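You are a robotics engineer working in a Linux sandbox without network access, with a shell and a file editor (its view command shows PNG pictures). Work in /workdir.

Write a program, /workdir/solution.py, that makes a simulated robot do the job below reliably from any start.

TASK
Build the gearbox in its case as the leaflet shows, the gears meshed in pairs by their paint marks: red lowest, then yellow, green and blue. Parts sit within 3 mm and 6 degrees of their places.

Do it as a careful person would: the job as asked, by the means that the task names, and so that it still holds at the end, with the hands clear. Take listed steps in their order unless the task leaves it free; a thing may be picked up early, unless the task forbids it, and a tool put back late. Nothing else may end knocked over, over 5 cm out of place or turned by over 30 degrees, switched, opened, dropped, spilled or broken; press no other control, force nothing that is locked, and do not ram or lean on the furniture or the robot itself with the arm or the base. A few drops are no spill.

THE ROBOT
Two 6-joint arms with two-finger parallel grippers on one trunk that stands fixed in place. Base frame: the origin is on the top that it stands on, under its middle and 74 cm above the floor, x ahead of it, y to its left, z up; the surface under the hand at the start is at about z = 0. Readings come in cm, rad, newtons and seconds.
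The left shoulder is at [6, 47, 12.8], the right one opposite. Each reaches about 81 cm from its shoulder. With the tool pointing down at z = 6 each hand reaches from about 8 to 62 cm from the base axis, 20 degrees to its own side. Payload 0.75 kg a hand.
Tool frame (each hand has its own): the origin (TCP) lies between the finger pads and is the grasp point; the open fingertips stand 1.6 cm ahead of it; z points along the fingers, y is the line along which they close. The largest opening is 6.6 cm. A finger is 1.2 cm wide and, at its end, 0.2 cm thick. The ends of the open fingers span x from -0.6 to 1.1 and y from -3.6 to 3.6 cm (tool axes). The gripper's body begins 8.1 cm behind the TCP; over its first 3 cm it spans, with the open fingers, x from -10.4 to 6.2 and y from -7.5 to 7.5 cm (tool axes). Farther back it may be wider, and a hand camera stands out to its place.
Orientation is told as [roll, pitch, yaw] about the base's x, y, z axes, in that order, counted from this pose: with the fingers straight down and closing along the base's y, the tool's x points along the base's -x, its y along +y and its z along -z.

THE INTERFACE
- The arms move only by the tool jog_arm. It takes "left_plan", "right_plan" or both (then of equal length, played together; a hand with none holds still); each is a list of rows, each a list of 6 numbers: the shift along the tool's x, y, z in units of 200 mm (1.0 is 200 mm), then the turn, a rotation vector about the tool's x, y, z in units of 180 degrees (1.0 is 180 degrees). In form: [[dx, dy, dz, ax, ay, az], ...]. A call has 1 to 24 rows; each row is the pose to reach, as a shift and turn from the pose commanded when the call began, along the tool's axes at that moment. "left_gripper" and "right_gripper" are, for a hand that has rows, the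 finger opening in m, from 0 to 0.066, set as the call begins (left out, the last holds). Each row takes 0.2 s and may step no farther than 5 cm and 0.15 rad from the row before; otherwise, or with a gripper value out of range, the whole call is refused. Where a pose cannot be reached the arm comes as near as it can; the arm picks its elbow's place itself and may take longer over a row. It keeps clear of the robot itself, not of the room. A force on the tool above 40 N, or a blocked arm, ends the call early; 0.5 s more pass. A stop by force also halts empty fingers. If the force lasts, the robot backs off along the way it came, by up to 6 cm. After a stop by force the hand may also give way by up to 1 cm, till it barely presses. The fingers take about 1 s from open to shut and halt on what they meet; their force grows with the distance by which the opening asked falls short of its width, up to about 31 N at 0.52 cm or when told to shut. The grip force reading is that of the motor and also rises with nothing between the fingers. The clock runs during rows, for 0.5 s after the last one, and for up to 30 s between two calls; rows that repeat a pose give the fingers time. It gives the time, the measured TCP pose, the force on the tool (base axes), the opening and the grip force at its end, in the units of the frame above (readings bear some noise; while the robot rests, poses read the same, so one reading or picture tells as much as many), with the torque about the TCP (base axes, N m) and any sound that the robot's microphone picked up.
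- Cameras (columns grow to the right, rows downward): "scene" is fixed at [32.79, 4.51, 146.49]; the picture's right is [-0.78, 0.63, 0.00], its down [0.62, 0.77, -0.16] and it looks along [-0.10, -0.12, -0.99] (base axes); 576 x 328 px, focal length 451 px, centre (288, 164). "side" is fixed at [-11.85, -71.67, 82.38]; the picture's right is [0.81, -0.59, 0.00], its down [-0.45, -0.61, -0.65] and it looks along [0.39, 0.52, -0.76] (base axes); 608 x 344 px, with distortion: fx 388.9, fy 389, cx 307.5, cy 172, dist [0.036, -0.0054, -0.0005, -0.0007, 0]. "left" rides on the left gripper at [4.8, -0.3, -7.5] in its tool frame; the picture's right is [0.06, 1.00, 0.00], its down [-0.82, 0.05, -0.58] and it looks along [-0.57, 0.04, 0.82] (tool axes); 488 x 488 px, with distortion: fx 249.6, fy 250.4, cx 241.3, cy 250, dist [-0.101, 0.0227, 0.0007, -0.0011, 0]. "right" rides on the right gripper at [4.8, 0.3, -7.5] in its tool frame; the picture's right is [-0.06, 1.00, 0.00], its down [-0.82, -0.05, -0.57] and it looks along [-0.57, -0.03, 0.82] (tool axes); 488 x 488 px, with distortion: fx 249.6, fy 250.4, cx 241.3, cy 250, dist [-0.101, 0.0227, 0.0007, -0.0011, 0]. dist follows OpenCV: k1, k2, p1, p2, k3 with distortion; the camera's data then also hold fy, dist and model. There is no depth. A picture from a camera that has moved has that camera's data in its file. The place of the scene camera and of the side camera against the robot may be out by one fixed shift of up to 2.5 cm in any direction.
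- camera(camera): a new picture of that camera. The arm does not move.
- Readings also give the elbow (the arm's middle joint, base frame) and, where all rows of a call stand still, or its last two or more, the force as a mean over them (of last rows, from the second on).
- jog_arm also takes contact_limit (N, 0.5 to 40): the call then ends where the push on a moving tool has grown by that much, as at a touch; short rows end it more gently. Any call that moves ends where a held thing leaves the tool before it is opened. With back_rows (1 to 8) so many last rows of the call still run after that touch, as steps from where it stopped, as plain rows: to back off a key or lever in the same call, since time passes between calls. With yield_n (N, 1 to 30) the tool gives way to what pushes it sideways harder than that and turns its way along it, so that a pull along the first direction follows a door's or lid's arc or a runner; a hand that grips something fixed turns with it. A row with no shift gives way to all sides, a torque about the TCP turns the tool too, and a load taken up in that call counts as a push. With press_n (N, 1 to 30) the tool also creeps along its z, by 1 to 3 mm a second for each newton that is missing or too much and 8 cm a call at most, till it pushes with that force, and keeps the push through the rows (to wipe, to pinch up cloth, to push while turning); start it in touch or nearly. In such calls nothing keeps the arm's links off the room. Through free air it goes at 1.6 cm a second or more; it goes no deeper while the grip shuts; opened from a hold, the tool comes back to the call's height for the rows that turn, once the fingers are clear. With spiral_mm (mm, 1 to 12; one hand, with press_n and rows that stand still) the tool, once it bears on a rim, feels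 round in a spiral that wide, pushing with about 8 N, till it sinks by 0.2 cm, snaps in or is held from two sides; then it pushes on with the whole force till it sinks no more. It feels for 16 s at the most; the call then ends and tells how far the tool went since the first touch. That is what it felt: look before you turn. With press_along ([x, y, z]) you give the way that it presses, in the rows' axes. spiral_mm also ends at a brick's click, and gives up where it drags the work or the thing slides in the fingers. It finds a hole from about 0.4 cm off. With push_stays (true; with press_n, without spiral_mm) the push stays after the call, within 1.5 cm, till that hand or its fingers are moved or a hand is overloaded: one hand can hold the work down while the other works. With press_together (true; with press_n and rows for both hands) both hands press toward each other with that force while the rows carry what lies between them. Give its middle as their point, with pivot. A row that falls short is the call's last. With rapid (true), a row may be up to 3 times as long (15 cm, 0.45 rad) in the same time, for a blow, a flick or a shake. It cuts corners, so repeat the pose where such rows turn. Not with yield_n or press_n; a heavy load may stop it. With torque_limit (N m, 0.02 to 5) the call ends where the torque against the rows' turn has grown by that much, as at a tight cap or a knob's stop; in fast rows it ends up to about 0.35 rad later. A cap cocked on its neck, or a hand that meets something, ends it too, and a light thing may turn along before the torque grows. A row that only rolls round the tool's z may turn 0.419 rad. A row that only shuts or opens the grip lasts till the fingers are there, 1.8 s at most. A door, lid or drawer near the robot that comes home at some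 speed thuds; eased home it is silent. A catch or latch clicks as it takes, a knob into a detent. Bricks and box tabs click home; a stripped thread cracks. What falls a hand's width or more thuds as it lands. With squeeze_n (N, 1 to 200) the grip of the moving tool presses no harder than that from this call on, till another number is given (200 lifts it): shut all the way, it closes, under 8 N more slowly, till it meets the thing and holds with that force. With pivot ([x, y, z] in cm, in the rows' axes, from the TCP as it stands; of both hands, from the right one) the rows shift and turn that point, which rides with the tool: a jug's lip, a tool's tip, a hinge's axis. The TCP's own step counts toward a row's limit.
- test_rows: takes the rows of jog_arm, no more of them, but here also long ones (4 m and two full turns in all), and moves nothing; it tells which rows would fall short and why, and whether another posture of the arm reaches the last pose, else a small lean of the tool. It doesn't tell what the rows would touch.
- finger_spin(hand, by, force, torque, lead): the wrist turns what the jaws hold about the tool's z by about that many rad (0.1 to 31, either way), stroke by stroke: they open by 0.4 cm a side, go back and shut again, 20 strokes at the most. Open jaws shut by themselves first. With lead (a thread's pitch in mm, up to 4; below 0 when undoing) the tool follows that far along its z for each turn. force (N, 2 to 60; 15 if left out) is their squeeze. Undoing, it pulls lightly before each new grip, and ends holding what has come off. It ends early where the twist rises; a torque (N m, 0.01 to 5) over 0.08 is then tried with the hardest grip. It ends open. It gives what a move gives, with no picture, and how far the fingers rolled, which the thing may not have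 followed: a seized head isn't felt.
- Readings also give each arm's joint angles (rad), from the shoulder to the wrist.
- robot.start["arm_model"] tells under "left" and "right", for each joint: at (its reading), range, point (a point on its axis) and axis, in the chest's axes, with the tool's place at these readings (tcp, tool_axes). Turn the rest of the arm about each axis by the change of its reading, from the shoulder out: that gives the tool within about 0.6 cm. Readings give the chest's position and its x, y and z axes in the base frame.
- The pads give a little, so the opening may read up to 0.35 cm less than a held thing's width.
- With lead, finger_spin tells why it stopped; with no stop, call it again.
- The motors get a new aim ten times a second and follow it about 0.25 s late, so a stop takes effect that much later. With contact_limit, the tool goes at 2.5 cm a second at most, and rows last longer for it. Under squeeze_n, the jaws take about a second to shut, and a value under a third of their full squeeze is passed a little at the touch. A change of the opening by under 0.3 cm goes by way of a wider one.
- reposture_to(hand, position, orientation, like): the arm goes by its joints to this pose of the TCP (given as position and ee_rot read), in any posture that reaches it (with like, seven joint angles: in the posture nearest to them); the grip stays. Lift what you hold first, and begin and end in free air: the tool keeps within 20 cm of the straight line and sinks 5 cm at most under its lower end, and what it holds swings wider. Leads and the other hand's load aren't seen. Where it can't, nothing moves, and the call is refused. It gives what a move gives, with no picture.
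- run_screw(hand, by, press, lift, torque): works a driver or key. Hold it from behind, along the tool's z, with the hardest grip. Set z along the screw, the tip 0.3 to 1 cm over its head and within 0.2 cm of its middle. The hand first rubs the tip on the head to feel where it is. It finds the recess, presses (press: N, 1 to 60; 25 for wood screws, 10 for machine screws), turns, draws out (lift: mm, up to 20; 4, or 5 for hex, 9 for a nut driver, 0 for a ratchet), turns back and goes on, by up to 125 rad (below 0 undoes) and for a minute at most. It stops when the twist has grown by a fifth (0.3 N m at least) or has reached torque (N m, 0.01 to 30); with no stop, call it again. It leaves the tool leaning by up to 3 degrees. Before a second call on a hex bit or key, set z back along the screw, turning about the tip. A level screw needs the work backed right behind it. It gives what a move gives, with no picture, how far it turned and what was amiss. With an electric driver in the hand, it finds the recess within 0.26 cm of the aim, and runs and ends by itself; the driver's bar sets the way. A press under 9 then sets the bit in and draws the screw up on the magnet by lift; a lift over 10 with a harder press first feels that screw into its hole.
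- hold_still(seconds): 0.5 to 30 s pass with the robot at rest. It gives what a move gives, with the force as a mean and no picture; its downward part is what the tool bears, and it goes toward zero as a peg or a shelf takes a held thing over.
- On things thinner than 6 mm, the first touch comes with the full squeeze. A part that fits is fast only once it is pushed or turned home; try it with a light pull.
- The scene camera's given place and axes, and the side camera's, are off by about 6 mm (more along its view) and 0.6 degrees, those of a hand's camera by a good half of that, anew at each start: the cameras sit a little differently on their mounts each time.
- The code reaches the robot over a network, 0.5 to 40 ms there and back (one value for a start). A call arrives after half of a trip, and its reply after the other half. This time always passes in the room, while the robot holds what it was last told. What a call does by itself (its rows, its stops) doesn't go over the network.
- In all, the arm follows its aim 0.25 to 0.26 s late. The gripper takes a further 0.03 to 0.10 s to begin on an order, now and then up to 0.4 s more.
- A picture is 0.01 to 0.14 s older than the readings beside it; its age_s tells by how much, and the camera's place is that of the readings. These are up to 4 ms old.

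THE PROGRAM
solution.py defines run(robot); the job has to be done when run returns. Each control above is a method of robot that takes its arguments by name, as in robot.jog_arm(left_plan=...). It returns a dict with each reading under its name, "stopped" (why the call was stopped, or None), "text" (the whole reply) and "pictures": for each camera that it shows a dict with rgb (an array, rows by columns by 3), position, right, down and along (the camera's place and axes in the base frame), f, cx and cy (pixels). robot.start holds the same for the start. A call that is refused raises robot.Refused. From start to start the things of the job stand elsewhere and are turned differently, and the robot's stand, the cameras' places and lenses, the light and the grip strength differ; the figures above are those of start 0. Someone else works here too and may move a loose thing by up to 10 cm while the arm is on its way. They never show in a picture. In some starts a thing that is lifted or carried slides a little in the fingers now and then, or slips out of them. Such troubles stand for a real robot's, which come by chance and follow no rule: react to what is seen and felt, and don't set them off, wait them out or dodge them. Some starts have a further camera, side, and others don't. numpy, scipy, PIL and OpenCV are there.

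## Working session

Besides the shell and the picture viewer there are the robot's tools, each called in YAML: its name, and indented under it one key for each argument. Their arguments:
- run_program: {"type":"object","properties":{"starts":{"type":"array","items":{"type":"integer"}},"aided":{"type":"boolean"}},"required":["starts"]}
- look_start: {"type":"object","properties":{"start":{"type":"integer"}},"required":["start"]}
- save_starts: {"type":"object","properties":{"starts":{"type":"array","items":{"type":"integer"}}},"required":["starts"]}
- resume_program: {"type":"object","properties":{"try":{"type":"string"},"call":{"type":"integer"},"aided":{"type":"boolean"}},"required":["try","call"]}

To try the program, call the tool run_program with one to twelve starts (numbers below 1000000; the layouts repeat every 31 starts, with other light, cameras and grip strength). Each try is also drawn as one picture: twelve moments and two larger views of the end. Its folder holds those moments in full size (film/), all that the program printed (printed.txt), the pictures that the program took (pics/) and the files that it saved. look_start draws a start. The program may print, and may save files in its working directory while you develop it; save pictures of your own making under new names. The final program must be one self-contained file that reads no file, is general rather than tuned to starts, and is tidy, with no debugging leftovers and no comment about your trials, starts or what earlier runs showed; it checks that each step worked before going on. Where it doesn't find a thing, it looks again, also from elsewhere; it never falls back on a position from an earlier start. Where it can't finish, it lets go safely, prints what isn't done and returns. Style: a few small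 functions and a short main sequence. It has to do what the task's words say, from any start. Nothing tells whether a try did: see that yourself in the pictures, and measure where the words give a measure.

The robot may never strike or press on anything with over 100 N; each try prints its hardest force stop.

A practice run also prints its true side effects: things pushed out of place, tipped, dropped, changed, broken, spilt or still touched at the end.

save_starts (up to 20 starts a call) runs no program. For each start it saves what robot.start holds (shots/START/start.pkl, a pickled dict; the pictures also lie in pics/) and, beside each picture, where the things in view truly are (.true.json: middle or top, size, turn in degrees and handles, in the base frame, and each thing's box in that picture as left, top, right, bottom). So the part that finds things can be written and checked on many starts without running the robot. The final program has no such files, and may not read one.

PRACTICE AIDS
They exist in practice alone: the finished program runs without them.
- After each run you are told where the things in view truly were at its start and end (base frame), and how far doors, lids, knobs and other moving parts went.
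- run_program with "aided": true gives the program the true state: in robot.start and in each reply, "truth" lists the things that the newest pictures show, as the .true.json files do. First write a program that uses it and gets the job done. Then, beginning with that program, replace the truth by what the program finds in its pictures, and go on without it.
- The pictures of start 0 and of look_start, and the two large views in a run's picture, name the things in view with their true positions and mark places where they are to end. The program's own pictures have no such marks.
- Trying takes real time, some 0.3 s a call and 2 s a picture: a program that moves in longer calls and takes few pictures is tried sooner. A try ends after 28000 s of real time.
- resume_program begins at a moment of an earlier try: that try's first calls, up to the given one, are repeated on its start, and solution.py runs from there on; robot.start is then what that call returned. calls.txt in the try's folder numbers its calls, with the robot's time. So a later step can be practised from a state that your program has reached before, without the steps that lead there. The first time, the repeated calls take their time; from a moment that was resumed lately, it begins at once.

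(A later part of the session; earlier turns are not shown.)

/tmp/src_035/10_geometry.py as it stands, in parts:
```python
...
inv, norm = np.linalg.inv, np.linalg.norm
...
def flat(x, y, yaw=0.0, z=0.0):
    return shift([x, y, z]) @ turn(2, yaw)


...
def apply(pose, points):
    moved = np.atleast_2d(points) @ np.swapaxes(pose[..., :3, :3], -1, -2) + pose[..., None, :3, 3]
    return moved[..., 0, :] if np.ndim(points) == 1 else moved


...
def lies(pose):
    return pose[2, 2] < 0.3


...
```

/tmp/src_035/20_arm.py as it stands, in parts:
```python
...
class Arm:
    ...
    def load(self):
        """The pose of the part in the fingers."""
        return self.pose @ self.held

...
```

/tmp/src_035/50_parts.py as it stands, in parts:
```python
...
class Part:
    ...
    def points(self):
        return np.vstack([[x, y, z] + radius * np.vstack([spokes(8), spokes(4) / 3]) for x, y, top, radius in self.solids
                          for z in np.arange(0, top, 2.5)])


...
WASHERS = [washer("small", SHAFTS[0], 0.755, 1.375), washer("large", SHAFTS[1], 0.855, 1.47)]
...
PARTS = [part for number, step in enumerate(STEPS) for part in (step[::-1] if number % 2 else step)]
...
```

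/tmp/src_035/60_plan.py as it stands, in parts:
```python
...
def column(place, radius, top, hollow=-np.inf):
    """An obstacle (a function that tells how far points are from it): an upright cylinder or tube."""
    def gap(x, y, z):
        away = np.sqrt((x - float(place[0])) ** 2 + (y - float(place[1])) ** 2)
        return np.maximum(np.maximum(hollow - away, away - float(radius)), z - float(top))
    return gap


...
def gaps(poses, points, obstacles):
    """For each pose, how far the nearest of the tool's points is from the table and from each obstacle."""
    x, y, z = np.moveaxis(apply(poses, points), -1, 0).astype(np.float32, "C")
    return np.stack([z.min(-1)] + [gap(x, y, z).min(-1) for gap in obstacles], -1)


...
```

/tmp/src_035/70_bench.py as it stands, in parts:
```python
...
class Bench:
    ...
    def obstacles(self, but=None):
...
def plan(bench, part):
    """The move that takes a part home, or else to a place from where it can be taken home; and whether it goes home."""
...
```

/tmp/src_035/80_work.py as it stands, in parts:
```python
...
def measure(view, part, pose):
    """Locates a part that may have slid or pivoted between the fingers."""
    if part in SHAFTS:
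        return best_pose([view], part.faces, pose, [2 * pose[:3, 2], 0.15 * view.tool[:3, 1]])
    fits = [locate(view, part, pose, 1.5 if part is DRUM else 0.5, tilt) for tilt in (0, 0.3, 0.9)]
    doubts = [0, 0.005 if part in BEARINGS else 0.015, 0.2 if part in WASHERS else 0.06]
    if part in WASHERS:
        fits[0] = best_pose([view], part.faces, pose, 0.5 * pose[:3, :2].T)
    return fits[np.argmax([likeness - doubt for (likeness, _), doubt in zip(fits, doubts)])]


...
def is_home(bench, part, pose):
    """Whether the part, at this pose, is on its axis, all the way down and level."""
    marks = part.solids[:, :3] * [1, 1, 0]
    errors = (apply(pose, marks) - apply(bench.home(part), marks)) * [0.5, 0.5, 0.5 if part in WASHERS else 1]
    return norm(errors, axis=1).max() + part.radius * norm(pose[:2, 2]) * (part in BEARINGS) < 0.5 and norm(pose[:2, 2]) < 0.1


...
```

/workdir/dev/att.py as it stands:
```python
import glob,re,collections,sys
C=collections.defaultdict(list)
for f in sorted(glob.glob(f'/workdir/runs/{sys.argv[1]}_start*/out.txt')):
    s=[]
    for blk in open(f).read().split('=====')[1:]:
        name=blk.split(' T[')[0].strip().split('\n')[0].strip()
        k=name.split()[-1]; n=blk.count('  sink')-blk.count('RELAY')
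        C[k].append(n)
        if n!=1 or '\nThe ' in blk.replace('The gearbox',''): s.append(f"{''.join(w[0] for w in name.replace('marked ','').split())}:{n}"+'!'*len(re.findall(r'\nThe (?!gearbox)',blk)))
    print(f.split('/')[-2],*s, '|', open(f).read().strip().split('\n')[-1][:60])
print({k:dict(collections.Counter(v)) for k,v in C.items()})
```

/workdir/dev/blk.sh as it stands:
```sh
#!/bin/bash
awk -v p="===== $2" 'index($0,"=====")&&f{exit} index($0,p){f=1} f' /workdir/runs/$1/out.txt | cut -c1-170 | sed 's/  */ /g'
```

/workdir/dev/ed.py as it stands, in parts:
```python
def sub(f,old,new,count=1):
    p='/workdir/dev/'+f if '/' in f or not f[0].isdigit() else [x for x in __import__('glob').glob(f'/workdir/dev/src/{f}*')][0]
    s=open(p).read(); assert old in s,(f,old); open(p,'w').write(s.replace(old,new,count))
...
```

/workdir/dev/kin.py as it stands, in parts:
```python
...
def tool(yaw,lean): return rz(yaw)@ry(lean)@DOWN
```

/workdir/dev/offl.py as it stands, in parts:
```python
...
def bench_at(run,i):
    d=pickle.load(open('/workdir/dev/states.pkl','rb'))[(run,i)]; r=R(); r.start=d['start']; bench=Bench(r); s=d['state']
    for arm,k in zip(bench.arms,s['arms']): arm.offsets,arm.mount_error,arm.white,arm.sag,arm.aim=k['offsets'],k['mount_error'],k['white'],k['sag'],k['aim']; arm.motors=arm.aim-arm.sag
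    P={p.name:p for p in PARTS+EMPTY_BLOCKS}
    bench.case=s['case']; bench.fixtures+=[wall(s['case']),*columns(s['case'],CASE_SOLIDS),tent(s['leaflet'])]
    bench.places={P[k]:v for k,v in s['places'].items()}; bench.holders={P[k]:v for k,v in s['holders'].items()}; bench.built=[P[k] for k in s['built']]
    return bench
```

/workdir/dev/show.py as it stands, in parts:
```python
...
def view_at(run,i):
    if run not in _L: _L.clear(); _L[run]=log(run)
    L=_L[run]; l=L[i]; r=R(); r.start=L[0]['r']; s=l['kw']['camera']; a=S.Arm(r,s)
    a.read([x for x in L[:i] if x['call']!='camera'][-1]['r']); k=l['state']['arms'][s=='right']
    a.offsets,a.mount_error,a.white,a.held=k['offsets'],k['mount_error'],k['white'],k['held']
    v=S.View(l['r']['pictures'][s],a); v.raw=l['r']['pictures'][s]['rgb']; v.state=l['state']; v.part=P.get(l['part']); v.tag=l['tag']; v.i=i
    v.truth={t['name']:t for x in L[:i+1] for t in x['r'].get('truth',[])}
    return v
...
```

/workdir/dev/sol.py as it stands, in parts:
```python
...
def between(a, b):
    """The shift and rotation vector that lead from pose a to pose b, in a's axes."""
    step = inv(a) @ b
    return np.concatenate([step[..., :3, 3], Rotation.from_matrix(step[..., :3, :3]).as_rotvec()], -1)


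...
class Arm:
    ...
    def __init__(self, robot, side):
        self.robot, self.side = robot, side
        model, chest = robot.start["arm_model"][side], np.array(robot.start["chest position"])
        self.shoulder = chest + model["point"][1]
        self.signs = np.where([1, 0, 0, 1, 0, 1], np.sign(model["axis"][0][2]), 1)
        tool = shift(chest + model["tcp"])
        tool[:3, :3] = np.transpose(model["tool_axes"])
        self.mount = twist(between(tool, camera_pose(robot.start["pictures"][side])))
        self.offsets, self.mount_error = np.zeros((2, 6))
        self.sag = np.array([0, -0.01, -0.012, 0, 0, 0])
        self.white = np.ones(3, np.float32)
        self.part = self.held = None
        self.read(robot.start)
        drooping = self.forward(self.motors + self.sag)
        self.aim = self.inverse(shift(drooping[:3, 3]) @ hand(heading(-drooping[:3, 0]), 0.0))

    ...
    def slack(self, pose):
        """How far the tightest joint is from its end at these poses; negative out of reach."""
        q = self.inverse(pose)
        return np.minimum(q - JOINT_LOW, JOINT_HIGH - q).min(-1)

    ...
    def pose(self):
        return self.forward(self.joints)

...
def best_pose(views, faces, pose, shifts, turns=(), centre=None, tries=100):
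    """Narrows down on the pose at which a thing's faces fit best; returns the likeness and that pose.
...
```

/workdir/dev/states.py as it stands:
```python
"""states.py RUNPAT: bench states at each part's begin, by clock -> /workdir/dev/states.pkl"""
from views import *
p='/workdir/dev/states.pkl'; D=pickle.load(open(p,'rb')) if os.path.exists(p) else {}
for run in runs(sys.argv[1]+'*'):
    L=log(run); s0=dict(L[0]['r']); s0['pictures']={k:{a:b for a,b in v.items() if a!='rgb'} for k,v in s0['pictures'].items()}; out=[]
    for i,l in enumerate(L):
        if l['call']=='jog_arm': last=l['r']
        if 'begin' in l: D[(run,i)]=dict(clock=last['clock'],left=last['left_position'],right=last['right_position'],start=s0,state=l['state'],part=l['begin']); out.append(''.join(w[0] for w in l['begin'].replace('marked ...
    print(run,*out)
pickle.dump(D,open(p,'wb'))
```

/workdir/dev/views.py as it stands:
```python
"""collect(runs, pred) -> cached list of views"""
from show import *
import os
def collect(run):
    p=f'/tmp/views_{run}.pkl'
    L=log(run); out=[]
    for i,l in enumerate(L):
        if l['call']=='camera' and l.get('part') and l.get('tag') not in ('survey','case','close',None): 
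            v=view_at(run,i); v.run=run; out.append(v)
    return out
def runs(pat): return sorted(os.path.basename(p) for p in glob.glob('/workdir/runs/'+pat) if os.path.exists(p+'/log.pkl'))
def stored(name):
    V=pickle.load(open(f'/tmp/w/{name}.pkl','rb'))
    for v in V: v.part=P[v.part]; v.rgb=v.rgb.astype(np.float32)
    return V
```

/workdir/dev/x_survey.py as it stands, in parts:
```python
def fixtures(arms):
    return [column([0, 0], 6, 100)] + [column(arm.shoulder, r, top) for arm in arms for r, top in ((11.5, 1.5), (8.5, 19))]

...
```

```bash
cd /workdir/dev; cat > x41.py <<'E'
"""shaft holds: measure with wider search; how far each slid"""
from views import *
import sol
for run in runs('03[45]_*'):
    L=log(run); out=[]
    for i,l in enumerate(L):
        if l['call']=='camera' and l.get('part','') and l['part'].endswith('shaft') and l['tag'] in('hover','fit') and l['state']['arms'][l['kw']['camera']=='right']['held'] is not None and l['part'] not in l['state']['places']:
            v=view_at(run,i); pose=v.tool@v.arm.held; r=[]
            for w in (2,2.8):
                k,f=sol.best_pose([v],v.part.faces,pose,[w*pose[:3,2],0.15*v.tool[:3,1]]); r.append('%.2f@%.1f'%(k,sol.between(pose,f)[2]))
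            j=[x for x in L[:i] if x['call']=='jog_arm'][-1]['r']; s=l['kw']['camera']
            out.append(l['tag'][0]+':'+'/'.join(r)+(' F%.0f'%j[s+'_wrist_force'][2] if l['tag']=='hover' else ''))
    print(run[:3],run[9:],*out)
E
timeout 550 python3 x41.py
```

```text
034 125 h:0.84@0.0/0.84@0.0 F-6 f:0.84@-0.0/0.84@-0.0 h:0.85@-0.0/0.85@-0.0 F-6 f:0.86@0.0/0.86@0.0
034 126 h:0.89@-0.0/0.89@-0.0 F-7 f:0.86@0.0/0.86@0.0 h:0.86@-0.0/0.86@-0.0 F-5 f:0.85@-0.0/0.85@-0.0
034 127 h:0.90@0.1/0.90@0.1 F-6 f:0.89@0.0/0.89@0.0 h:0.68@0.0/0.68@0.0 F-6 f:0.83@-0.0/0.84@-0.0
034 130 h:0.70@-0.1/0.70@-0.1 F-7 f:0.76@0.0/0.76@0.0 h:0.88@-0.0/0.88@0.0 F-5 f:0.80@-0.0/0.80@-0.0
034 131 h:0.85@0.0/0.85@0.0 F-6 f:0.86@0.0/0.86@0.0 h:0.86@-0.1/0.86@-0.1 F-5 f:0.83@0.0/0.83@0.0
034 133 h:0.82@-0.0/0.82@-0.0 F-6 f:0.86@-0.0/0.86@-0.0 h:0.91@-0.1/0.91@-0.1 F-7 f:0.80@0.0/0.80@0.0
034 134 h:0.87@0.1/0.87@0.1 F-6 f:0.87@0.0/0.87@0.0 h:0.84@-0.0/0.84@-0.0 F-6 f:0.82@-0.0/0.82@-0.0
034 136 h:0.80@0.0/0.80@0.0 F-8 f:0.83@-0.0/0.83@-0.0 h:0.81@0.0/0.82@0.0 F-6 f:0.90@-0.0/0.90@-0.0
034 143 h:0.90@0.0/0.90@0.0 F-7 f:0.88@0.0/0.88@0.0 h:0.90@0.0/0.90@0.0 F-6 f:0.87@-0.0/0.87@-0.0
034 149 h:0.84@0.0/0.84@0.0 F-6 f:0.83@0.0/0.83@0.0 h:0.90@0.0/0.90@0.0 F-6 f:0.83@0.0/0.83@0.0
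034 151 h:0.87@-0.0/0.87@-0.0 F-6 f:0.90@0.0/0.90@0.0 h:0.89@0.0/0.89@0.0 F-5 f:0.89@-0.0/0.89@-0.0
034 154 h:0.89@0.0/0.89@0.0 F-6 f:0.87@0.0/0.87@0.0 h:0.84@-0.1/0.84@-0.1 F-6 f:0.81@0.0/0.81@0.0
035 155 h:0.88@0.0/0.88@0.0 F-6 f:0.91@-0.0/0.90@-0.0 h:0.85@0.0/0.85@-0.0 F-6 f:0.81@-0.0/0.81@-0.0
035 158 h:0.90@0.0/0.90@0.0 F-7 f:0.90@0.0/0.90@0.0 h:0.87@-0.0/0.87@-0.0 F-6 f:0.84@0.0/0.84@0.0
035 160 h:0.87@0.0/0.87@0.0 F-7 f:0.82@-0.0/0.82@-0.0 h:0.88@0.0/0.88@-0.0 F-6 f:0.84@0.0/0.84@0.0
035 163 h:0.85@0.0/0.85@0.0 F-7 f:0.84@-0.0/0.84@-0.0 h:0.78@0.0/0.78@0.0 F-6 f:0.86@0.0/0.86@0.0 f:0.83@-0.0/0.83@-0.0 f:0.82@-0.0/0.82@0.0
035 168 h:0.92@-0.0/0.92@-0.0 F-7 f:0.91@0.0/0.91@0.0 h:0.85@-0.0/0.85@-0.0 F-5 f:0.87@0.0/0.87@0.0
035 169 h:0.84@-0.0/0.84@-0.0 F-6 f:0.88@-0.0/0.88@-0.0 h:0.88@0.0/0.88@0.0 F-6 f:0.85@-0.0/0.85@-0.0
035 172 h:0.88@0.0/0.88@0.0 F-6 f:0.82@0.0/0.82@0.0 h:0.38@-1.1/0.71@-2.8 F-6 h:0.82@-0.0/0.82@-0.0 F-7 f:0.82@-0.0/0.82@-0.0
035 174 h:0.92@0.0/0.91@0.0 F-7 f:0.91@0.0/0.91@0.0 h:0.89@-0.0/0.89@-0.0 F-6 f:0.79@0.0/0.79@0.0
035 175 h:0.86@-0.0/0.86@-0.0 F-7 f:0.84@0.0/0.84@0.0 h:0.91@0.0/0.91@0.0 F-7 f:0.88@-0.0/0.88@-0.0
035 178 h:0.90@0.0/0.90@0.0 F-7 f:0.87@0.0/0.87@0.0 h:0.81@0.0/0.81@0.0 F-6 f:0.91@0.0/0.90@0.0 f:0.68@-0.0/0.68@-0.0 f:0.72@0.0/0.71@0.0
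035 182 h:0.81@-0.0/0.81@-0.0 F-6 f:0.85@-0.1/0.85@-0.1 h:0.85@0.0/0.85@0.0 F-5 f:0.86@-0.0/0.86@-0.0
035 183 h:0.87@-0.0/0.86@-0.0 F-6 f:0.90@0.0/0.90@0.0 h:0.90@0.0/0.90@0.0 F-6 f:0.86@0.0/0.86@0.0
```

```bash
cd /workdir/dev; ./blk.sh 035_start178 "red marked output gear" | cut -c1-220 | head -50; python3 states.py 035 | grep 178; python3 - <<'E'
from views import *
L=log('035_start178')
for i,l in enumerate(L):
    if l['call']=='jog_arm' and 'out of reach' in l['r']['text']: print(i,l['r']['text'][:400].replace('\n',' '),l['r']['right_position'])
print(L[0]['r']['arm_model']['right']['point'][:2], L[0]['r']['chest position'])
E
```

```text
[347 562s] ===== red marked output gear T[20.3, -34.6, 0.9] tilt 0 z[0.0, 1.7]
[347 562s] plan right lean 0.5 roll 2.1 cost 1.7 home
 see hover 0.06 [ 0.21 0.22 -0.06] 
The red marked output gear: it is no longer where it was.
[374 599s] find rog at [ 21.61 -34.62 0. ] 7 0.77 [ 11.77 -37.01 0.02] [0. 0. 1.] T[11.8, -36.7, 0.9] tilt 0 z[0.0, 1.7]
The red marked output gear: no hand can take it to its place.
[398 645s] find rog at [ 22.81 -32.28 0. ] 7 0.75 [ 11.76 -37.02 -0.08] [0. 0. 1.] T[11.8, -36.7, 0.9] tilt 0 z[0.0, 1.7]
The red marked output gear: no hand can take it to its place.
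[422 690s] find rog at [ 27.12 -29.64 0. ] 7 0.65 [ 11.84 -37.07 0.03] [0. 0. 1.] T[11.8, -36.7, 0.9] tilt 0 z[0.0, 1.7]
[422 690s] plan right lean 0.5 roll 2.1 cost 16.9 home
 see hover 0.97 [ 0. 0.13 -0.05] 
The red marked output gear: the right arm was stopped (out of reach).
035_start178 sbb:99 lbb:132 os:222 is:256 rig:308 rog:347
428 clock: 709.9 left_position: [31.06, 45.08, 24.27] left_ee_rot: [0.049, 0.002, -0.061] left_wrist_force: [1.0, 0.2, -0.1] left_torque: [0.03, 0.0, -0.03] left_width: 4.21 left_finger_force: 0.0 left_joint angles: [0.115, -0.353, 0.0, 1.883, -0.049, 1.616, 0.051] left_elbow: [1.31, 47.52, 43.02] right_position: [11.2, -34.95, 3.62] right_ee_rot: [0.053, 0.466, 0.967] right_wrist_force: [1.4, -0.3, 0 [11.2, -34.95, 3.62]
[[6.0, -47.0, -4.8], [6.0, -47.0, 0.0]] [0.01, -0.01, 12.79]
```

```bash
cd /workdir/dev; python3 - <<'E'
from ed import *
sub('80',"[2 * pose[:3, 2], 0.15","[3 * pose[:3, 2], 0.15")
sub('80',"0.5 if part in WASHERS else 1]","0.7 if part.entry > 13 > part.seat + 0.9 else 1]")
E
grep -n "0.7 if" src/80_work.py; cat x39.py; python3 states.py 03[45] >/dev/null; cat > x42.py <<'E'
"""how often a moved part cannot be planned"""
from offl import *
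import sys,time
D=pickle.load(open('/workdir/dev/states.pkl','rb')); rng=np.random.default_rng(int(sys.argv[1])); t0=time.time()
K=[k for k in D if k[0][:3] in('034','035') and not any(w in D[k]['part'] for w in('shaft',))]
n=0
while time.time()-t0<500:
    k=K[rng.integers(len(K))]; b=bench_at(*k); p=[q for q in PARTS if q.name==D[k]['part']][0]
    if p not in b.places: continue
    for _ in range(30):
        a=rng.uniform(0,6.3); q=flat(*(rng.uniform(4,10)*np.array([np.cos(a),np.sin(a)])))@b.places[p]
        obs=[o for o in b.obstacles(p) if o not in b.fixtures[2:6]]+[column(a_.shoulder,8.5,10) for a_ in b.arms]+[column(b.case[:3,3],7,9)]
        if gaps(q[None],p.points(),obs)[0,1:].min()>0.3: break
    else: continue
    b.places[p]=q; n+=1
    if lies(q): continue
    try: m,h=plan(b,p); c=m.cost
    except Trouble: c=np.inf; h=None
    if c>9: print(k,p.name,q[:2,3],'%.1f'%c,h,'sh %.1f'%min(norm((a.shoulder-q[:3,3])[:2]) for a in b.arms),'case',apply(inv(b.case),q[:3,3])[:2],flush=True)
print('n',n)
E
./build.sh spy.py; (OMP_NUM_THREADS=1 python3 x42.py 1 > /tmp/a1.txt & OMP_NUM_THREADS=1 python3 x42.py 2 > /tmp/a2.txt; wait); cat /tmp/a1.txt /tmp/a2.txt
```

```text
75:    errors = (apply(pose, marks) - apply(bench.home(part), marks)) * [0.5, 0.5, 0.7 if part.entry > 13 > part.seat + 0.9 else 1]
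136:        drop = min(pace if entering else 1.0, aimed - max(lowest - (0.7 if entering and tippy else 1.3), goal[2] - 0.9))
from offl import *
import offl, sys
D=pickle.load(open('states.pkl','rb')); seen={}
offl.pickle=type('P',(),{'load':staticmethod(lambda f:D)})
P={p.name:p for p in PARTS}
for (run,i),d in sorted(D.items(),reverse=True):
    lay=int(run.split('start')[1])%31; p=P[d['part']]
    if not any(a in p.name for a in sys.argv[1:]) or p.name in seen.setdefault(lay,{}): continue
    b=bench_at(run,i); lift=p.entry-p.seat+HOVER+0.2
    if p not in b.places: continue
    m=best_move(b,p,b.places[p],b.home(p),lift)
    g=gaps(m.goal@m.grasp,hand_points(2*p.radius+.7),b.obstacles(p))
    seen[lay][p.name]='%s %4.1f %s %4.1f yaw %4.1f gap %.2f e%.2f'%(''.join(w[0] for w in p.name.split()),m.cost,m.arm.side[0],np.arcsin(m.grasp[2,0]),heading(-(m.goal@m.grasp)[:3,0]),g.min(),m.arm.inverse(shift(lift*Z)@m.goal@m.grasp)[2])
for lay in sorted(seen): print(lay,*sorted(seen[lay].values()),sep=' | ')
('034_start125', 417) green marked output gear [24.12  0.31] 9.8 True sh 50.1 case [-12.2   -4.89]
('035_start183', 661) selector drum [20.85 39.4 ] 11.9 True sh 16.7 case [-11.22  54.24]
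('035_start175', 99) small ball bearing [66.39 23.26] inf None sh 64.9 case [24.49 23.4 ]
('035_start183', 661) selector drum [21.72 26.42] 11.8 True sh 25.9 case [-10.35  41.25]
('035_start169', 613) selector drum [45.94 37.68] 9.2 True sh 41.0 case [ 8.47 47.63]
('035_start183', 661) selector drum [19.42 36.56] 11.9 True sh 17.0 case [-12.64  51.4 ]
('035_start183', 661) selector drum [23.82 26.72] 11.8 True sh 27.0 case [-8.25 41.56]
('035_start169', 613) selector drum [43.27 37.83] 9.2 True sh 38.4 case [ 5.8  47.78]
('035_start155', 130) large ball bearing [ 16.38 -52.74] 11.0 True sh 11.9 case [-16.55 -42.33]
('035_start160', 120) small ball bearing [17.65 44.29] 10.8 True sh 12.0 case [-18.91  39.27]
('035_start183', 661) selector drum [16.55 28.2 ] 11.8 True sh 21.5 case [-15.52  43.04]
('035_start169', 613) selector drum [45.47 35.84] 9.2 True sh 41.0 case [ 8.02 45.8 ]
('034_start127', 637) selector drum [72.43 47.63] 12.3 True sh 66.4 case [30.15 37.78]
('034_start136', 599) selector drum [16.61 51.69] inf None sh 11.6 case [-19.69  46.5 ]
('035_start182', 733) blue marked output gear [44.86 -9.41] 14.9 True sh 54.0 case [12.52  5.61]
('034_start133', 637) selector drum [ 5.79 35.73] inf None sh 11.3 case [-25.45  40.87]
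('035_start183', 661) selector drum [29.77 26.56] 11.8 True sh 31.3 case [-2.29 41.4 ]
('035_start160', 120) small ball bearing [15.39 40.03] inf None sh 11.7 case [-21.17  35.02]
('035_start169', 613) selector drum [37.18 30.2 ] 9.2 True sh 35.4 case [-0.24 40.12]
('035_start169', 613) selector drum [42.86 31.7 ] 9.2 True sh 39.9 case [ 5.43 41.64]
('035_start183', 661) selector drum [24.39 37.32] 11.8 True sh 20.8 case [-7.67 52.15]
('035_start169', 613) selector drum [31.27 38.28] 9.2 True sh 26.7 case [-6.2  48.17]
('035_start183', 661) selector drum [23.74 36.05] 11.8 True sh 20.8 case [-8.33 50.89]
('035_start183', 661) selector drum [16.18 31.72] 11.8 True sh 18.3 case [-15.89  46.55]
('035_start163', 99) small ball bearing [16.98 48.86] inf None sh 11.1 case [-25.29  49.08]
('035_start169', 613) selector drum [44.44 39.16] 9.2 True sh 39.2 case [ 6.97 49.11]
('035_start183', 661) selector drum [28.26 36.07] 11.8 True sh 24.8 case [-3.8 50.9]
('035_start182', 733) blue marked output gear [44.36 -9.02] 29.3 True sh 54.0 case [12.03  6.  ]
('035_start183', 661) selector drum [31.39 30.55] 11.8 True sh 30.2 case [-0.67 45.38]
('035_start175', 99) small ball bearing [71.04 23.  ] 16.9 True sh 69.3 case [29.14 23.15]
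('035_start169', 613) selector drum [34.27 43.02] 9.2 True sh 28.5 case [-3.22 52.92]
('034_start133', 130) large ball bearing [ 16.09 -42.3 ] inf None sh 11.1 case [-15.83 -37.25]
('035_start183', 661) selector drum [28.86 40.54] 11.8 True sh 23.7 case [-3.21 55.38]
('035_start169', 613) selector drum [46.19 35.46] 9.2 True sh 41.8 case [ 8.74 45.42]
('035_start175', 99) small ball bearing [69.66 22.54] inf None sh 68.2 case [27.77 22.7 ]
('035_start183', 661) selector drum [15.63 28.24] 11.8 True sh 21.1 case [-16.44  43.08]
('035_start169', 613) selector drum [32.99 30.71] 9.2 True sh 31.5 case [-4.44 40.6 ]
('034_start133', 130) large ball bearing [ 13.47 -37.98] 16.0 True sh 11.7 case [-18.41 -32.91]
('034_start133', 637) selector drum [ 4.58 36.24] inf None sh 10.9 case [-26.66  41.39]
('035_start169', 613) selector drum [27.58 37.65] 9.2 True sh 23.5 case [-9.89 47.52]
n 2313
('034_start134', 560) blue marked input gear [10.93 36.45] 14.6 True sh 11.6 case [-26.27  36.44]
('035_start160', 120) small ball bearing [17.11 44.95] inf None sh 11.3 case [-19.44  39.94]
('034_start126', 505) blue marked input gear [16.63 42.83] inf None sh 11.4 case [-15.39  37.85]
('035_start169', 613) selector drum [43.   42.57] 9.2 True sh 37.2 case [ 5.52 52.51]
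('035_start172', 97) small ball bearing [ 9.62 58.19] 25.4 True sh 11.8 case [-16.01  53.77]
('035_start169', 613) selector drum [42.85 34.04] 9.2 True sh 39.0 case [ 5.4  43.98]
('035_start163', 99) small ball bearing [16.22 49.48] inf None sh 10.5 case [-26.05  49.68]
('034_start154', 276) red marked output gear [  5.4  -35.25] 12.2 True sh 11.8 case [-20.97 -35.15]
('035_start182', 733) blue marked output gear [ 44.02 -21.14] 14.8 True sh 46.0 case [11.66 -6.11]
('035_start169', 613) selector drum [38.74 44.4 ] 9.2 True sh 32.8 case [ 1.25 54.32]
('035_start175', 99) small ball bearing [70.31 22.92] 14.2 True sh 68.7 case [28.41 23.07]
('035_start169', 613) selector drum [31.22 33.59] 9.2 True sh 28.5 case [-6.22 43.48]
('035_start169', 613) selector drum [42.82 34.65] 9.2 True sh 38.8 case [ 5.37 44.59]
('035_start172', 531) blue marked input gear [ 5.94 35.34] inf None sh 11.7 case [-20.2  31. ]
('035_start175', 99) small ball bearing [69.65 23.7 ] inf None sh 67.8 case [27.75 23.85]
('034_start130', 512) blue marked input gear [ 8.94 35.84] 16.4 True sh 11.5 case [-27.86  30.92]
('035_start169', 613) selector drum [32.7  38.73] 9.2 True sh 27.9 case [-4.76 48.62]
('035_start182', 733) blue marked output gear [44.68 -9.56] 11.4 True sh 53.8 case [12.34  5.46]
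('034_start133', 130) large ball bearing [ 16.7  -52.03] inf None sh 11.8 case [-15.31 -46.98]
('035_start182', 733) blue marked output gear [44.76 -9.83] 9.1 True sh 53.7 case [12.42  5.19]
('035_start169', 613) selector drum [41.15 39.88] 9.2 True sh 35.8 case [ 3.68 49.81]
('035_start183', 661) selector drum [28.19 28.44] 11.8 True sh 28.9 case [-3.88 43.27]
('034_start126', 505) blue marked input gear [17.4  41.55] 13.5 True sh 12.6 case [-14.62  36.57]
('035_start172', 429) green marked input gear [15.26 40.01] inf None sh 11.6 case [-10.78  35.46]
('035_start160', 518) blue marked output gear [50.46  2.08] 14.2 True sh 63.2 case [13.8  -3.01]
('034_start154', 96) small ball bearing [17.87 47.86] 15.1 True sh 11.9 case [-9.32 48.08]
('035_start183', 661) selector drum [22.61 35.55] 11.8 True sh 20.2 case [-9.46 50.39]
('035_start169', 613) selector drum [40.22 44.33] 9.2 True sh 34.3 case [ 2.72 54.26]
('035_start182', 733) blue marked output gear [ 44.86 -21.14] 10.1 True sh 46.7 case [12.5  -6.12]
('035_start168', 238) red marked input gear [42.13  9.81] 10.6 False sh 51.9 case [10.38  9.56]
('034_start127', 534) blue marked input gear [16.19 42.35] inf None sh 11.2 case [-26.09  32.51]
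('035_start178', 347) red marked output gear [ 11.66 -36.67] 11.8 True sh 11.8 case [-30.57 -36.17]
n 1900
```

```bash
cd /workdir/dev; for r in 030 031 032 033 034 035; do python3 att.py $r 2>/dev/null | grep -E "sw:" | cut -c1-100; done
```

```text
033_start51 sbb:12! gog:1! ssw:2 bp:2! | The gearbox is built.
033_start59 sbb:2 ssw:3 lsw:2! | The gearbox is built.
033_start60 lbb:6!!! lsw:1! | The gearbox is built.
033_start62 lsw:2! | The gearbox is built.
033_start66 ssw:6! lsw:2! | The gearbox is built.
033_start90 sbb:2 lbb:2 lsw:2! | The gearbox is built.
035_start174 yog:1! ssw:2!! | Stopped, as the small shaft washer could not be fitted. Not 
035_start183 ssw:3! | The gearbox is built.
```

```bash
cd /workdir/dev; for r in 033_start51 033_start59 033_start66 035_start183 035_start174; do ./blk.sh $r "small shaft washer" | grep -v "see hover" | grep -v "see fit.*\] \[" | cut -c1-150 | head -32; done
```

```text
[790 1298s] ===== small shaft washer T[42.2, 43.1, 1.5] tilt 0 z[1.4, 1.6]
[790 1298s] plan left lean 0.3 roll -2.6 cost 2.4 home
[796 1308s] settle 2 [-0.03 -0.05 0.09] T[42.2, 43.1, 1.5] tilt 0 z[1.4, 1.6]
[799 1312s] settle 1 [ 0.04 -0.04 0.1 ] T[42.2, 43.1, 1.5] tilt 0 z[1.4, 1.6]
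[803 1317s] closed 2.6 T[42.2, 43.1, 1.5] tilt 0 z[1.4, 1.6]
 see fit 0.84 [-0.05 0.02 0.3 ] 
 see fit 0.82 [0.01 0.01 0. ] 
[813 1335s] settle 4 [-0.01 0.03 -0.17] T[42.0, 2.3, 15.7] tilt 4 z[15.5, 15.9]
[823 1356s] sink [3.87 4.03 3.54 3.97 3.16 3.52 3.21 3.05 3.18] T[42.0, 2.3, 14.9] tilt 13 z[14.4, 15.3]
 see fit 0.93 [-0.01 -0.01 0.1 ] 
 see fit 0.92 [ 0.03 -0.02 -0. ] 
 see fit 0.92 [-0.02 -0. 0. ] 
 see fit 0.92 [-0.02 0. 0. ] 
[829 1361s] settle 1 [-0.01 -0.01 0.07] T[41.9, 2.3, 15.9] tilt 14 z[15.5, 16.4]
[847 1399s] sink [4.46 3.69 4.28 3.18 3.59 3.02 3.41 2.65 2.71 2.51 1.39 0.94 0.6 0.46 0.44 0.44 0.43] T[41.9, 2.3, 12.2] tilt 3 z[12.0, 12.4]
 see fit 0.59 [ 0.13 -0.02 0. ] 
[850 1402s] DONE ssw T[42.0, 2.3, 12.1] tilt 0 z[12.0, 12.2]
[550 886s] ===== small shaft washer T[34.5, 16.2, 1.5] tilt 0 z[1.4, 1.6]
[550 886s] plan left lean 0.6 roll -2.5 cost 4.4 home
[557 902s] settle 1 [ 0. -0.18 -0.03] T[34.5, 16.2, 1.5] tilt 0 z[1.4, 1.6]
[561 908s] closed 2.59 T[34.5, 16.1, 1.5] tilt 0 z[1.4, 1.6]
 see fit 0.96 [0.03 0. 0.09] 
 see fit 0.96 [0.02 0.01 0. ] 
[569 922s] settle 3 [ 0.03 -0.03 -0.28] T[32.1, -13.0, 16.0] tilt 1 z[15.9, 16.2]
[579 942s] sink [3.9 4.13 3.11 3.63 3.11 3.37 3.1 3.28 3.29] T[32.0, -12.7, 15.0] tilt 1 z[14.9, 15.2]
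 see fit 0.96 [ 0.03 -0.01 0.1 ] 
 see fit 0.96 [ 0.02 -0.01 -0. ] 
 see fit 0.96 [0.02 0.01 0.11] 
 see fit 0.96 [0. 0.01 0. ] 
[585 947s] settle 1 [0.03 0.04 0.06] T[32.1, -12.8, 16.3] tilt 1 z[16.2, 16.5]
[595 967s] sink [4.54 3.93 3.88 3.78 3.52 3.42 3.33 3.43 3.39] T[31.8, -12.8, 15.6] tilt 1 z[15.4, 15.7]
 see fit 0.95 [ 0.02 -0.01 0.12] 
 see fit 0.95 [ 0.01 -0.01 -0. ] 
 see fit 0.96 [0.02 0.01 0.1 ] 
 see fit 0.96 [0. 0.01 0. ] 
[601 973s] settle 1 [ 0.05 -0.04 0.21] T[32.1, -13.1, 16.5] tilt 2 z[16.3, 16.7]
[615 1001s] sink [ 4.18 4.29 3.98 3.65 3.55 3.25 2.89 2.72 2.52 1.63 0.34 -0.07 -0.06] T[32.1, -12.9, 12.1] tilt 1 z[12.0, 12.2]
 see fit 0.7 [-0.17 -0.03 0. ] 
[618 1004s] DONE ssw T[32.1, -12.9, 12.1] tilt 0 z[12.0, 12.2]
[542 909s] ===== small shaft washer T[34.3, 26.7, 1.5] tilt 0 z[1.4, 1.6]
[542 909s] plan left lean 0.2 roll -2.6 cost 2.2 home
[548 920s] settle 2 [ 0.17 -0.07 0.25] T[34.3, 26.7, 1.5] tilt 0 z[1.4, 1.6]
[552 924s] settle 2 [-0.02 -0.04 -0.02] T[34.3, 26.7, 1.5] tilt 0 z[1.4, 1.6]
[556 930s] closed 2.58 T[34.3, 26.7, 1.5] tilt 0 z[1.4, 1.6]
 see fit 0.91 [-0.08 0.01 0.32] 
 see fit 0.89 [ 0.01 0.04 -0. ] 
[563 942s] settle 2 [-0.01 0. -0.29] T[32.1, -2.6, 15.6] tilt 3 z[15.5, 15.8]
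[578 973s] sink [3.64 3.72 3.27 2.99 2.74 2.93 2.28 2.04 1.44 0.53 0.51 0.52 0.5 0.49] T[32.1, -2.7, 12.3] tilt 1 z[12.2, 12.4]
 see fit 0.92 [ 0.01 0.01 -0.05] 
 see fit 0.92 [-0. -0. 0.] 
 see fit 0.91 [-0. 0. -0.05] 
 see fit 0.9 [-0.03 -0. 0. ] 
[585 981s] settle 2 [-0.01 0.01 0.13] T[32.1, -2.6, 16.0] tilt 2 z[15.9, 16.2]
[600 1011s] sink [4.05 4.2 3.85 3.31 3.62 3.01 2.44 1.64 1.16 0.49 0.49 0.49 0.49 0.49] T[32.1, -2.8, 12.3] tilt 0 z[12.2, 12.4]
 see fit 0.92 [ 0.06 0.01 -0.1 ] 
 see fit 0.92 [ 0.03 0. -0. ] 
 see fit 0.91 [ 0.01 0.01 -0.07] 
 see fit 0.91 [-0.03 -0. 0. ] 
[606 1017s] settle 1 [ 0.05 -0.07 -0.09] T[32.1, -2.8, 15.8] tilt 2 z[15.7, 16.0]
[622 1050s] sink [3.69 3.82 3.69 3.74 3.24 2.96 2.45 2.7 2.2 1.27 0.5 0.5 0.5 0.48 0.48] T[32.1, -2.8, 12.3] tilt 3 z[12.2, 12.5]
 see fit 0.92 [ 0.04 0.01 -0.01] 
 see fit 0.92 [ 0.04 0.01 -0. ] 
 see fit 0.91 [-0.03 -0.01 -0. ] 
 see fit 0.91 [-0.03 -0.01 0. ] 
[628 1056s] settle 1 [-0.02 -0.05 -0.14] T[32.2, -2.5, 15.7] tilt 4 z[15.5, 15.9]
[644 1088s] sink [4.12 3.73 3.83 3.26 3.56 3.25 3.22 2.18 1.77 1.11 0.5 0.5 0.5 0.5 0.5 ] T[32.1, -2.6, 12.3] tilt 6 z[12.1, 12.6]
 see fit 0.92 [ 0.14 0.01 -0.36] 
 see fit 0.89 [-0.01 -0.01 0. ] 
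The small shaft washer: it cannot be put there as it is held.
[647 1091s] closed 2.58 T[31.9, -2.4, 17.1] tilt 6 z[16.9, 17.4]
[652 1101s] settle 2 [ 0.1 -0.17 0.18] T[12.7, 11.3, 1.2] tilt 1 z[1.1, 1.3]
[531 858s] ===== small shaft washer T[34.5, 16.2, 1.5] tilt 0 z[1.4, 1.6]
[531 858s] plan left lean 0.6 roll 2.7 cost 4.9 home
[538 874s] settle 1 [ 0.11 -0.19 -0.08] T[34.5, 16.2, 1.5] tilt 0 z[1.4, 1.6]
[541 877s] settle 1 [ 0.03 0.03 -0.07] T[34.5, 16.2, 1.5] tilt 0 z[1.4, 1.6]
[544 880s] closed 2.6 T[34.5, 16.2, 1.5] tilt 0 z[1.4, 1.6]
 see fit 0.97 [ 0.04 -0. 0.14] 
 see fit 0.96 [ 0.02 0. -0. ] 
[553 896s] settle 4 [-0.09 -0.01 0.13] T[31.9, -12.8, 16.4] tilt 2 z[16.3, 16.6]
[567 925s] sink [4.73 4.02 3.89 3.61 3.64 3.16 3.17 3.09 2.84 2.84 2.95 3.07 2.97] T[32.0, -12.6, 15.0] tilt 8 z[14.7, 15.3]
 see fit 0.91 [ 0.04 -0.01 0.36] 
 see fit 0.89 [ 0.01 -0.02 -0. ] 
 see fit 0.9 [0.03 0.01 0.38] 
 see fit 0.88 [ 0.01 0. -0. ] 
The small shaft washer: the left hand does not reach.
[572 928s] closed 2.6 T[31.9, -12.5, 19.0] tilt 8 z[18.7, 19.3]
[577 938s] settle 2 [ 0.14 -0.02 0.16] T[29.2, 5.0, 1.2] tilt 4 z[0.9, 1.4]
[585 953s] sink [2.14 1.95 1.74 1.5 1.4 1.39 1.37] T[29.1, 4.7, 0.3] tilt 3 z[0.1, 0.5]
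[587 956s] plan right lean 0.1 roll 2.4 cost 1.4 home
[595 976s] settle 2 [-0.02 0.05 0.09] T[29.1, 4.8, 0.1] tilt 0 z[0.0, 0.2]
[600 983s] settle 3 [-0.11 0.06 -0.01] T[29.1, 4.8, 0.1] tilt 0 z[0.0, 0.2]
[605 991s] closed 2.55 T[29.0, 4.8, 0.1] tilt 0 z[0.0, 0.2]
 see fit 0.9 [ 0.02 -0. -0.04] 
 see fit 0.9 [-0. -0. -0.] 
[612 1002s] settle 2 [0.03 0.05 0.13] T[32.1, -12.8, 16.4] tilt 0 z[16.2, 16.5]
[624 1026s] sink [ 3.85 3.65 3.34 3.35 3.02 2.94 2.62 1.8 0.91 -0. -0.07] T[32.1, -12.7, 12.1] tilt 0 z[12.0, 12.2]
 see fit 0.53 [-0.04 0.1 0. ] 
[627 1028s] DONE ssw T[32.1, -12.8, 12.1] tilt 0 z[12.0, 12.2]
[580 979s] ===== small shaft washer T[31.5, 37.1, 1.5] tilt 0 z[1.4, 1.6]
[580 979s] plan left lean 0.2 roll -2.3 cost 2.1 home
[587 991s] settle 3 [ 0.09 -0.08 0. ] T[31.5, 37.1, 1.5] tilt 0 z[1.4, 1.6]
[590 994s] settle 1 [-0.07 0.01 -0.04] T[31.5, 37.1, 1.5] tilt 0 z[1.4, 1.6]
[594 999s] closed 2.59 T[31.4, 36.9, 1.5] tilt 0 z[1.4, 1.6]
 see fit 0.92 [-0.06 0.01 0.2 ] 
 see fit 0.91 [0.02 0.01 0. ] 
[602 1013s] settle 3 [-0.01 -0.04 -0.08] T[31.9, 2.1, 16.2] tilt 0 z[16.1, 16.3]
[616 1042s] sink [3.72 3.47 3.38 3.25 2.97 2.82 2.7 2.59 2.42 2.39 2.35 2.34 2.28] T[31.9, 1.7, 14.6] tilt 52 z[13.4, 15.7]
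 see fit 0.83 [ 0.3 0.04 -0.52] 
 see fit 0.75 [ 0.15 0.02 -0. ] 
 see fit 0.86 [ 0.09 0. -0.13] 
 see fit 0.86 [ 0.01 -0.01 -0. ] 
[624 1052s] settle 3 [-0.08 -0.05 0.25] T[31.7, 1.7, 16.7] tilt 63 z[15.3, 18.0]
[646 1097s] sink [3.94 3.83 3.75 3.72 3.41 3.24 2.97 2.78 2.47 2.14 2.07 2.02 0.98 0.94 0.93 0.93 0.77 0.74 0.73 0.72 0.71] T[31.8, 1.6, 13.3] tilt 89
 see fit 0.01 [0.3 0.04 0. ] 
The small shaft washer: it is not to be seen in its place.
[673 1131s] find ssw at [32.17 2.83 0. ] 7 0.07 [32.95 3. 12. ] [0. 0. 1.] T[31.8, 1.5, 13.3] tilt 90 z[11.7, 14.9]
[695 1176s] find ssw at [33.66 0.54 4. ] 7 0.05 [32.54 3.02 12. ] [0. 0. 1.] T[31.8, 1.5, 13.3] tilt 90 z[11.7, 14.9]
[776 1303s] find ssw at [16.25 -8.75 2. ] 7 0.00 T[31.8, 1.5, 13.3] tilt 90 z[11.7, 14.9]
[800 1348s] find ssw at [56. 31. 2.] 7 0.00 T[31.8, 1.5, 13.3] tilt 90 z[11.7, 14.9]
[822 1392s] find ssw at [ 53.75 -22.25 2. ] 7 0.44 [ 68.7 -12.96 9.71] [ 0.02 -0.15 0.99] T[31.8, 1.5, 13.3] tilt 90 z[11.7, 14.9]
[837 1436s] find ssw at [ 68.7 -12.96 9.71] 4 0.00 T[31.8, 1.5, 13.3] tilt 90 z[11.7, 14.9]
[861 1481s] find ssw at [71. 52.75 2. ] 7 0.00 T[31.8, 1.5, 13.3] tilt 90 z[11.7, 14.9]
[861 1481s] stock; off: [('ssw', None)]
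[884 1514s] find ssw at [66.57 54.39 0. ] 7 0.00 T[31.8, 1.5, 13.3] tilt 90 z[11.7, 14.9]
[907 1550s] find ssw at [33.66 0.54 4. ] 7 0.41 [ 18.1 -11.08 -0.92] [-0.81 -0.58 -0.04] T[31.8, 1.5, 13.3] tilt 90 z[11.7, 14.9]
[929 1594s] find ssw at [ 18.1 -11.08 -0.92] 7 0.47 [ 19.36 -10.28 1.76] [ 0.81 -0.1 0.58] T[31.8, 1.5, 13.3] tilt 90 z[11.7, 14.9]
[929 1594s] plan right lean 0.6 roll 2.3 cost 5.6 home
[935 1618s] settle 2 [ 0.15 -0.02 0.07] T[31.8, 1.5, 13.3] tilt 90 z[11.7, 14.9]
The small shaft washer: it is no longer where it was.
[960 1654s] find ssw at [ 19.76 -10.62 0. ] 7 0.00 T[31.8, 1.5, 13.3] tilt 90 z[11.7, 14.9]
```

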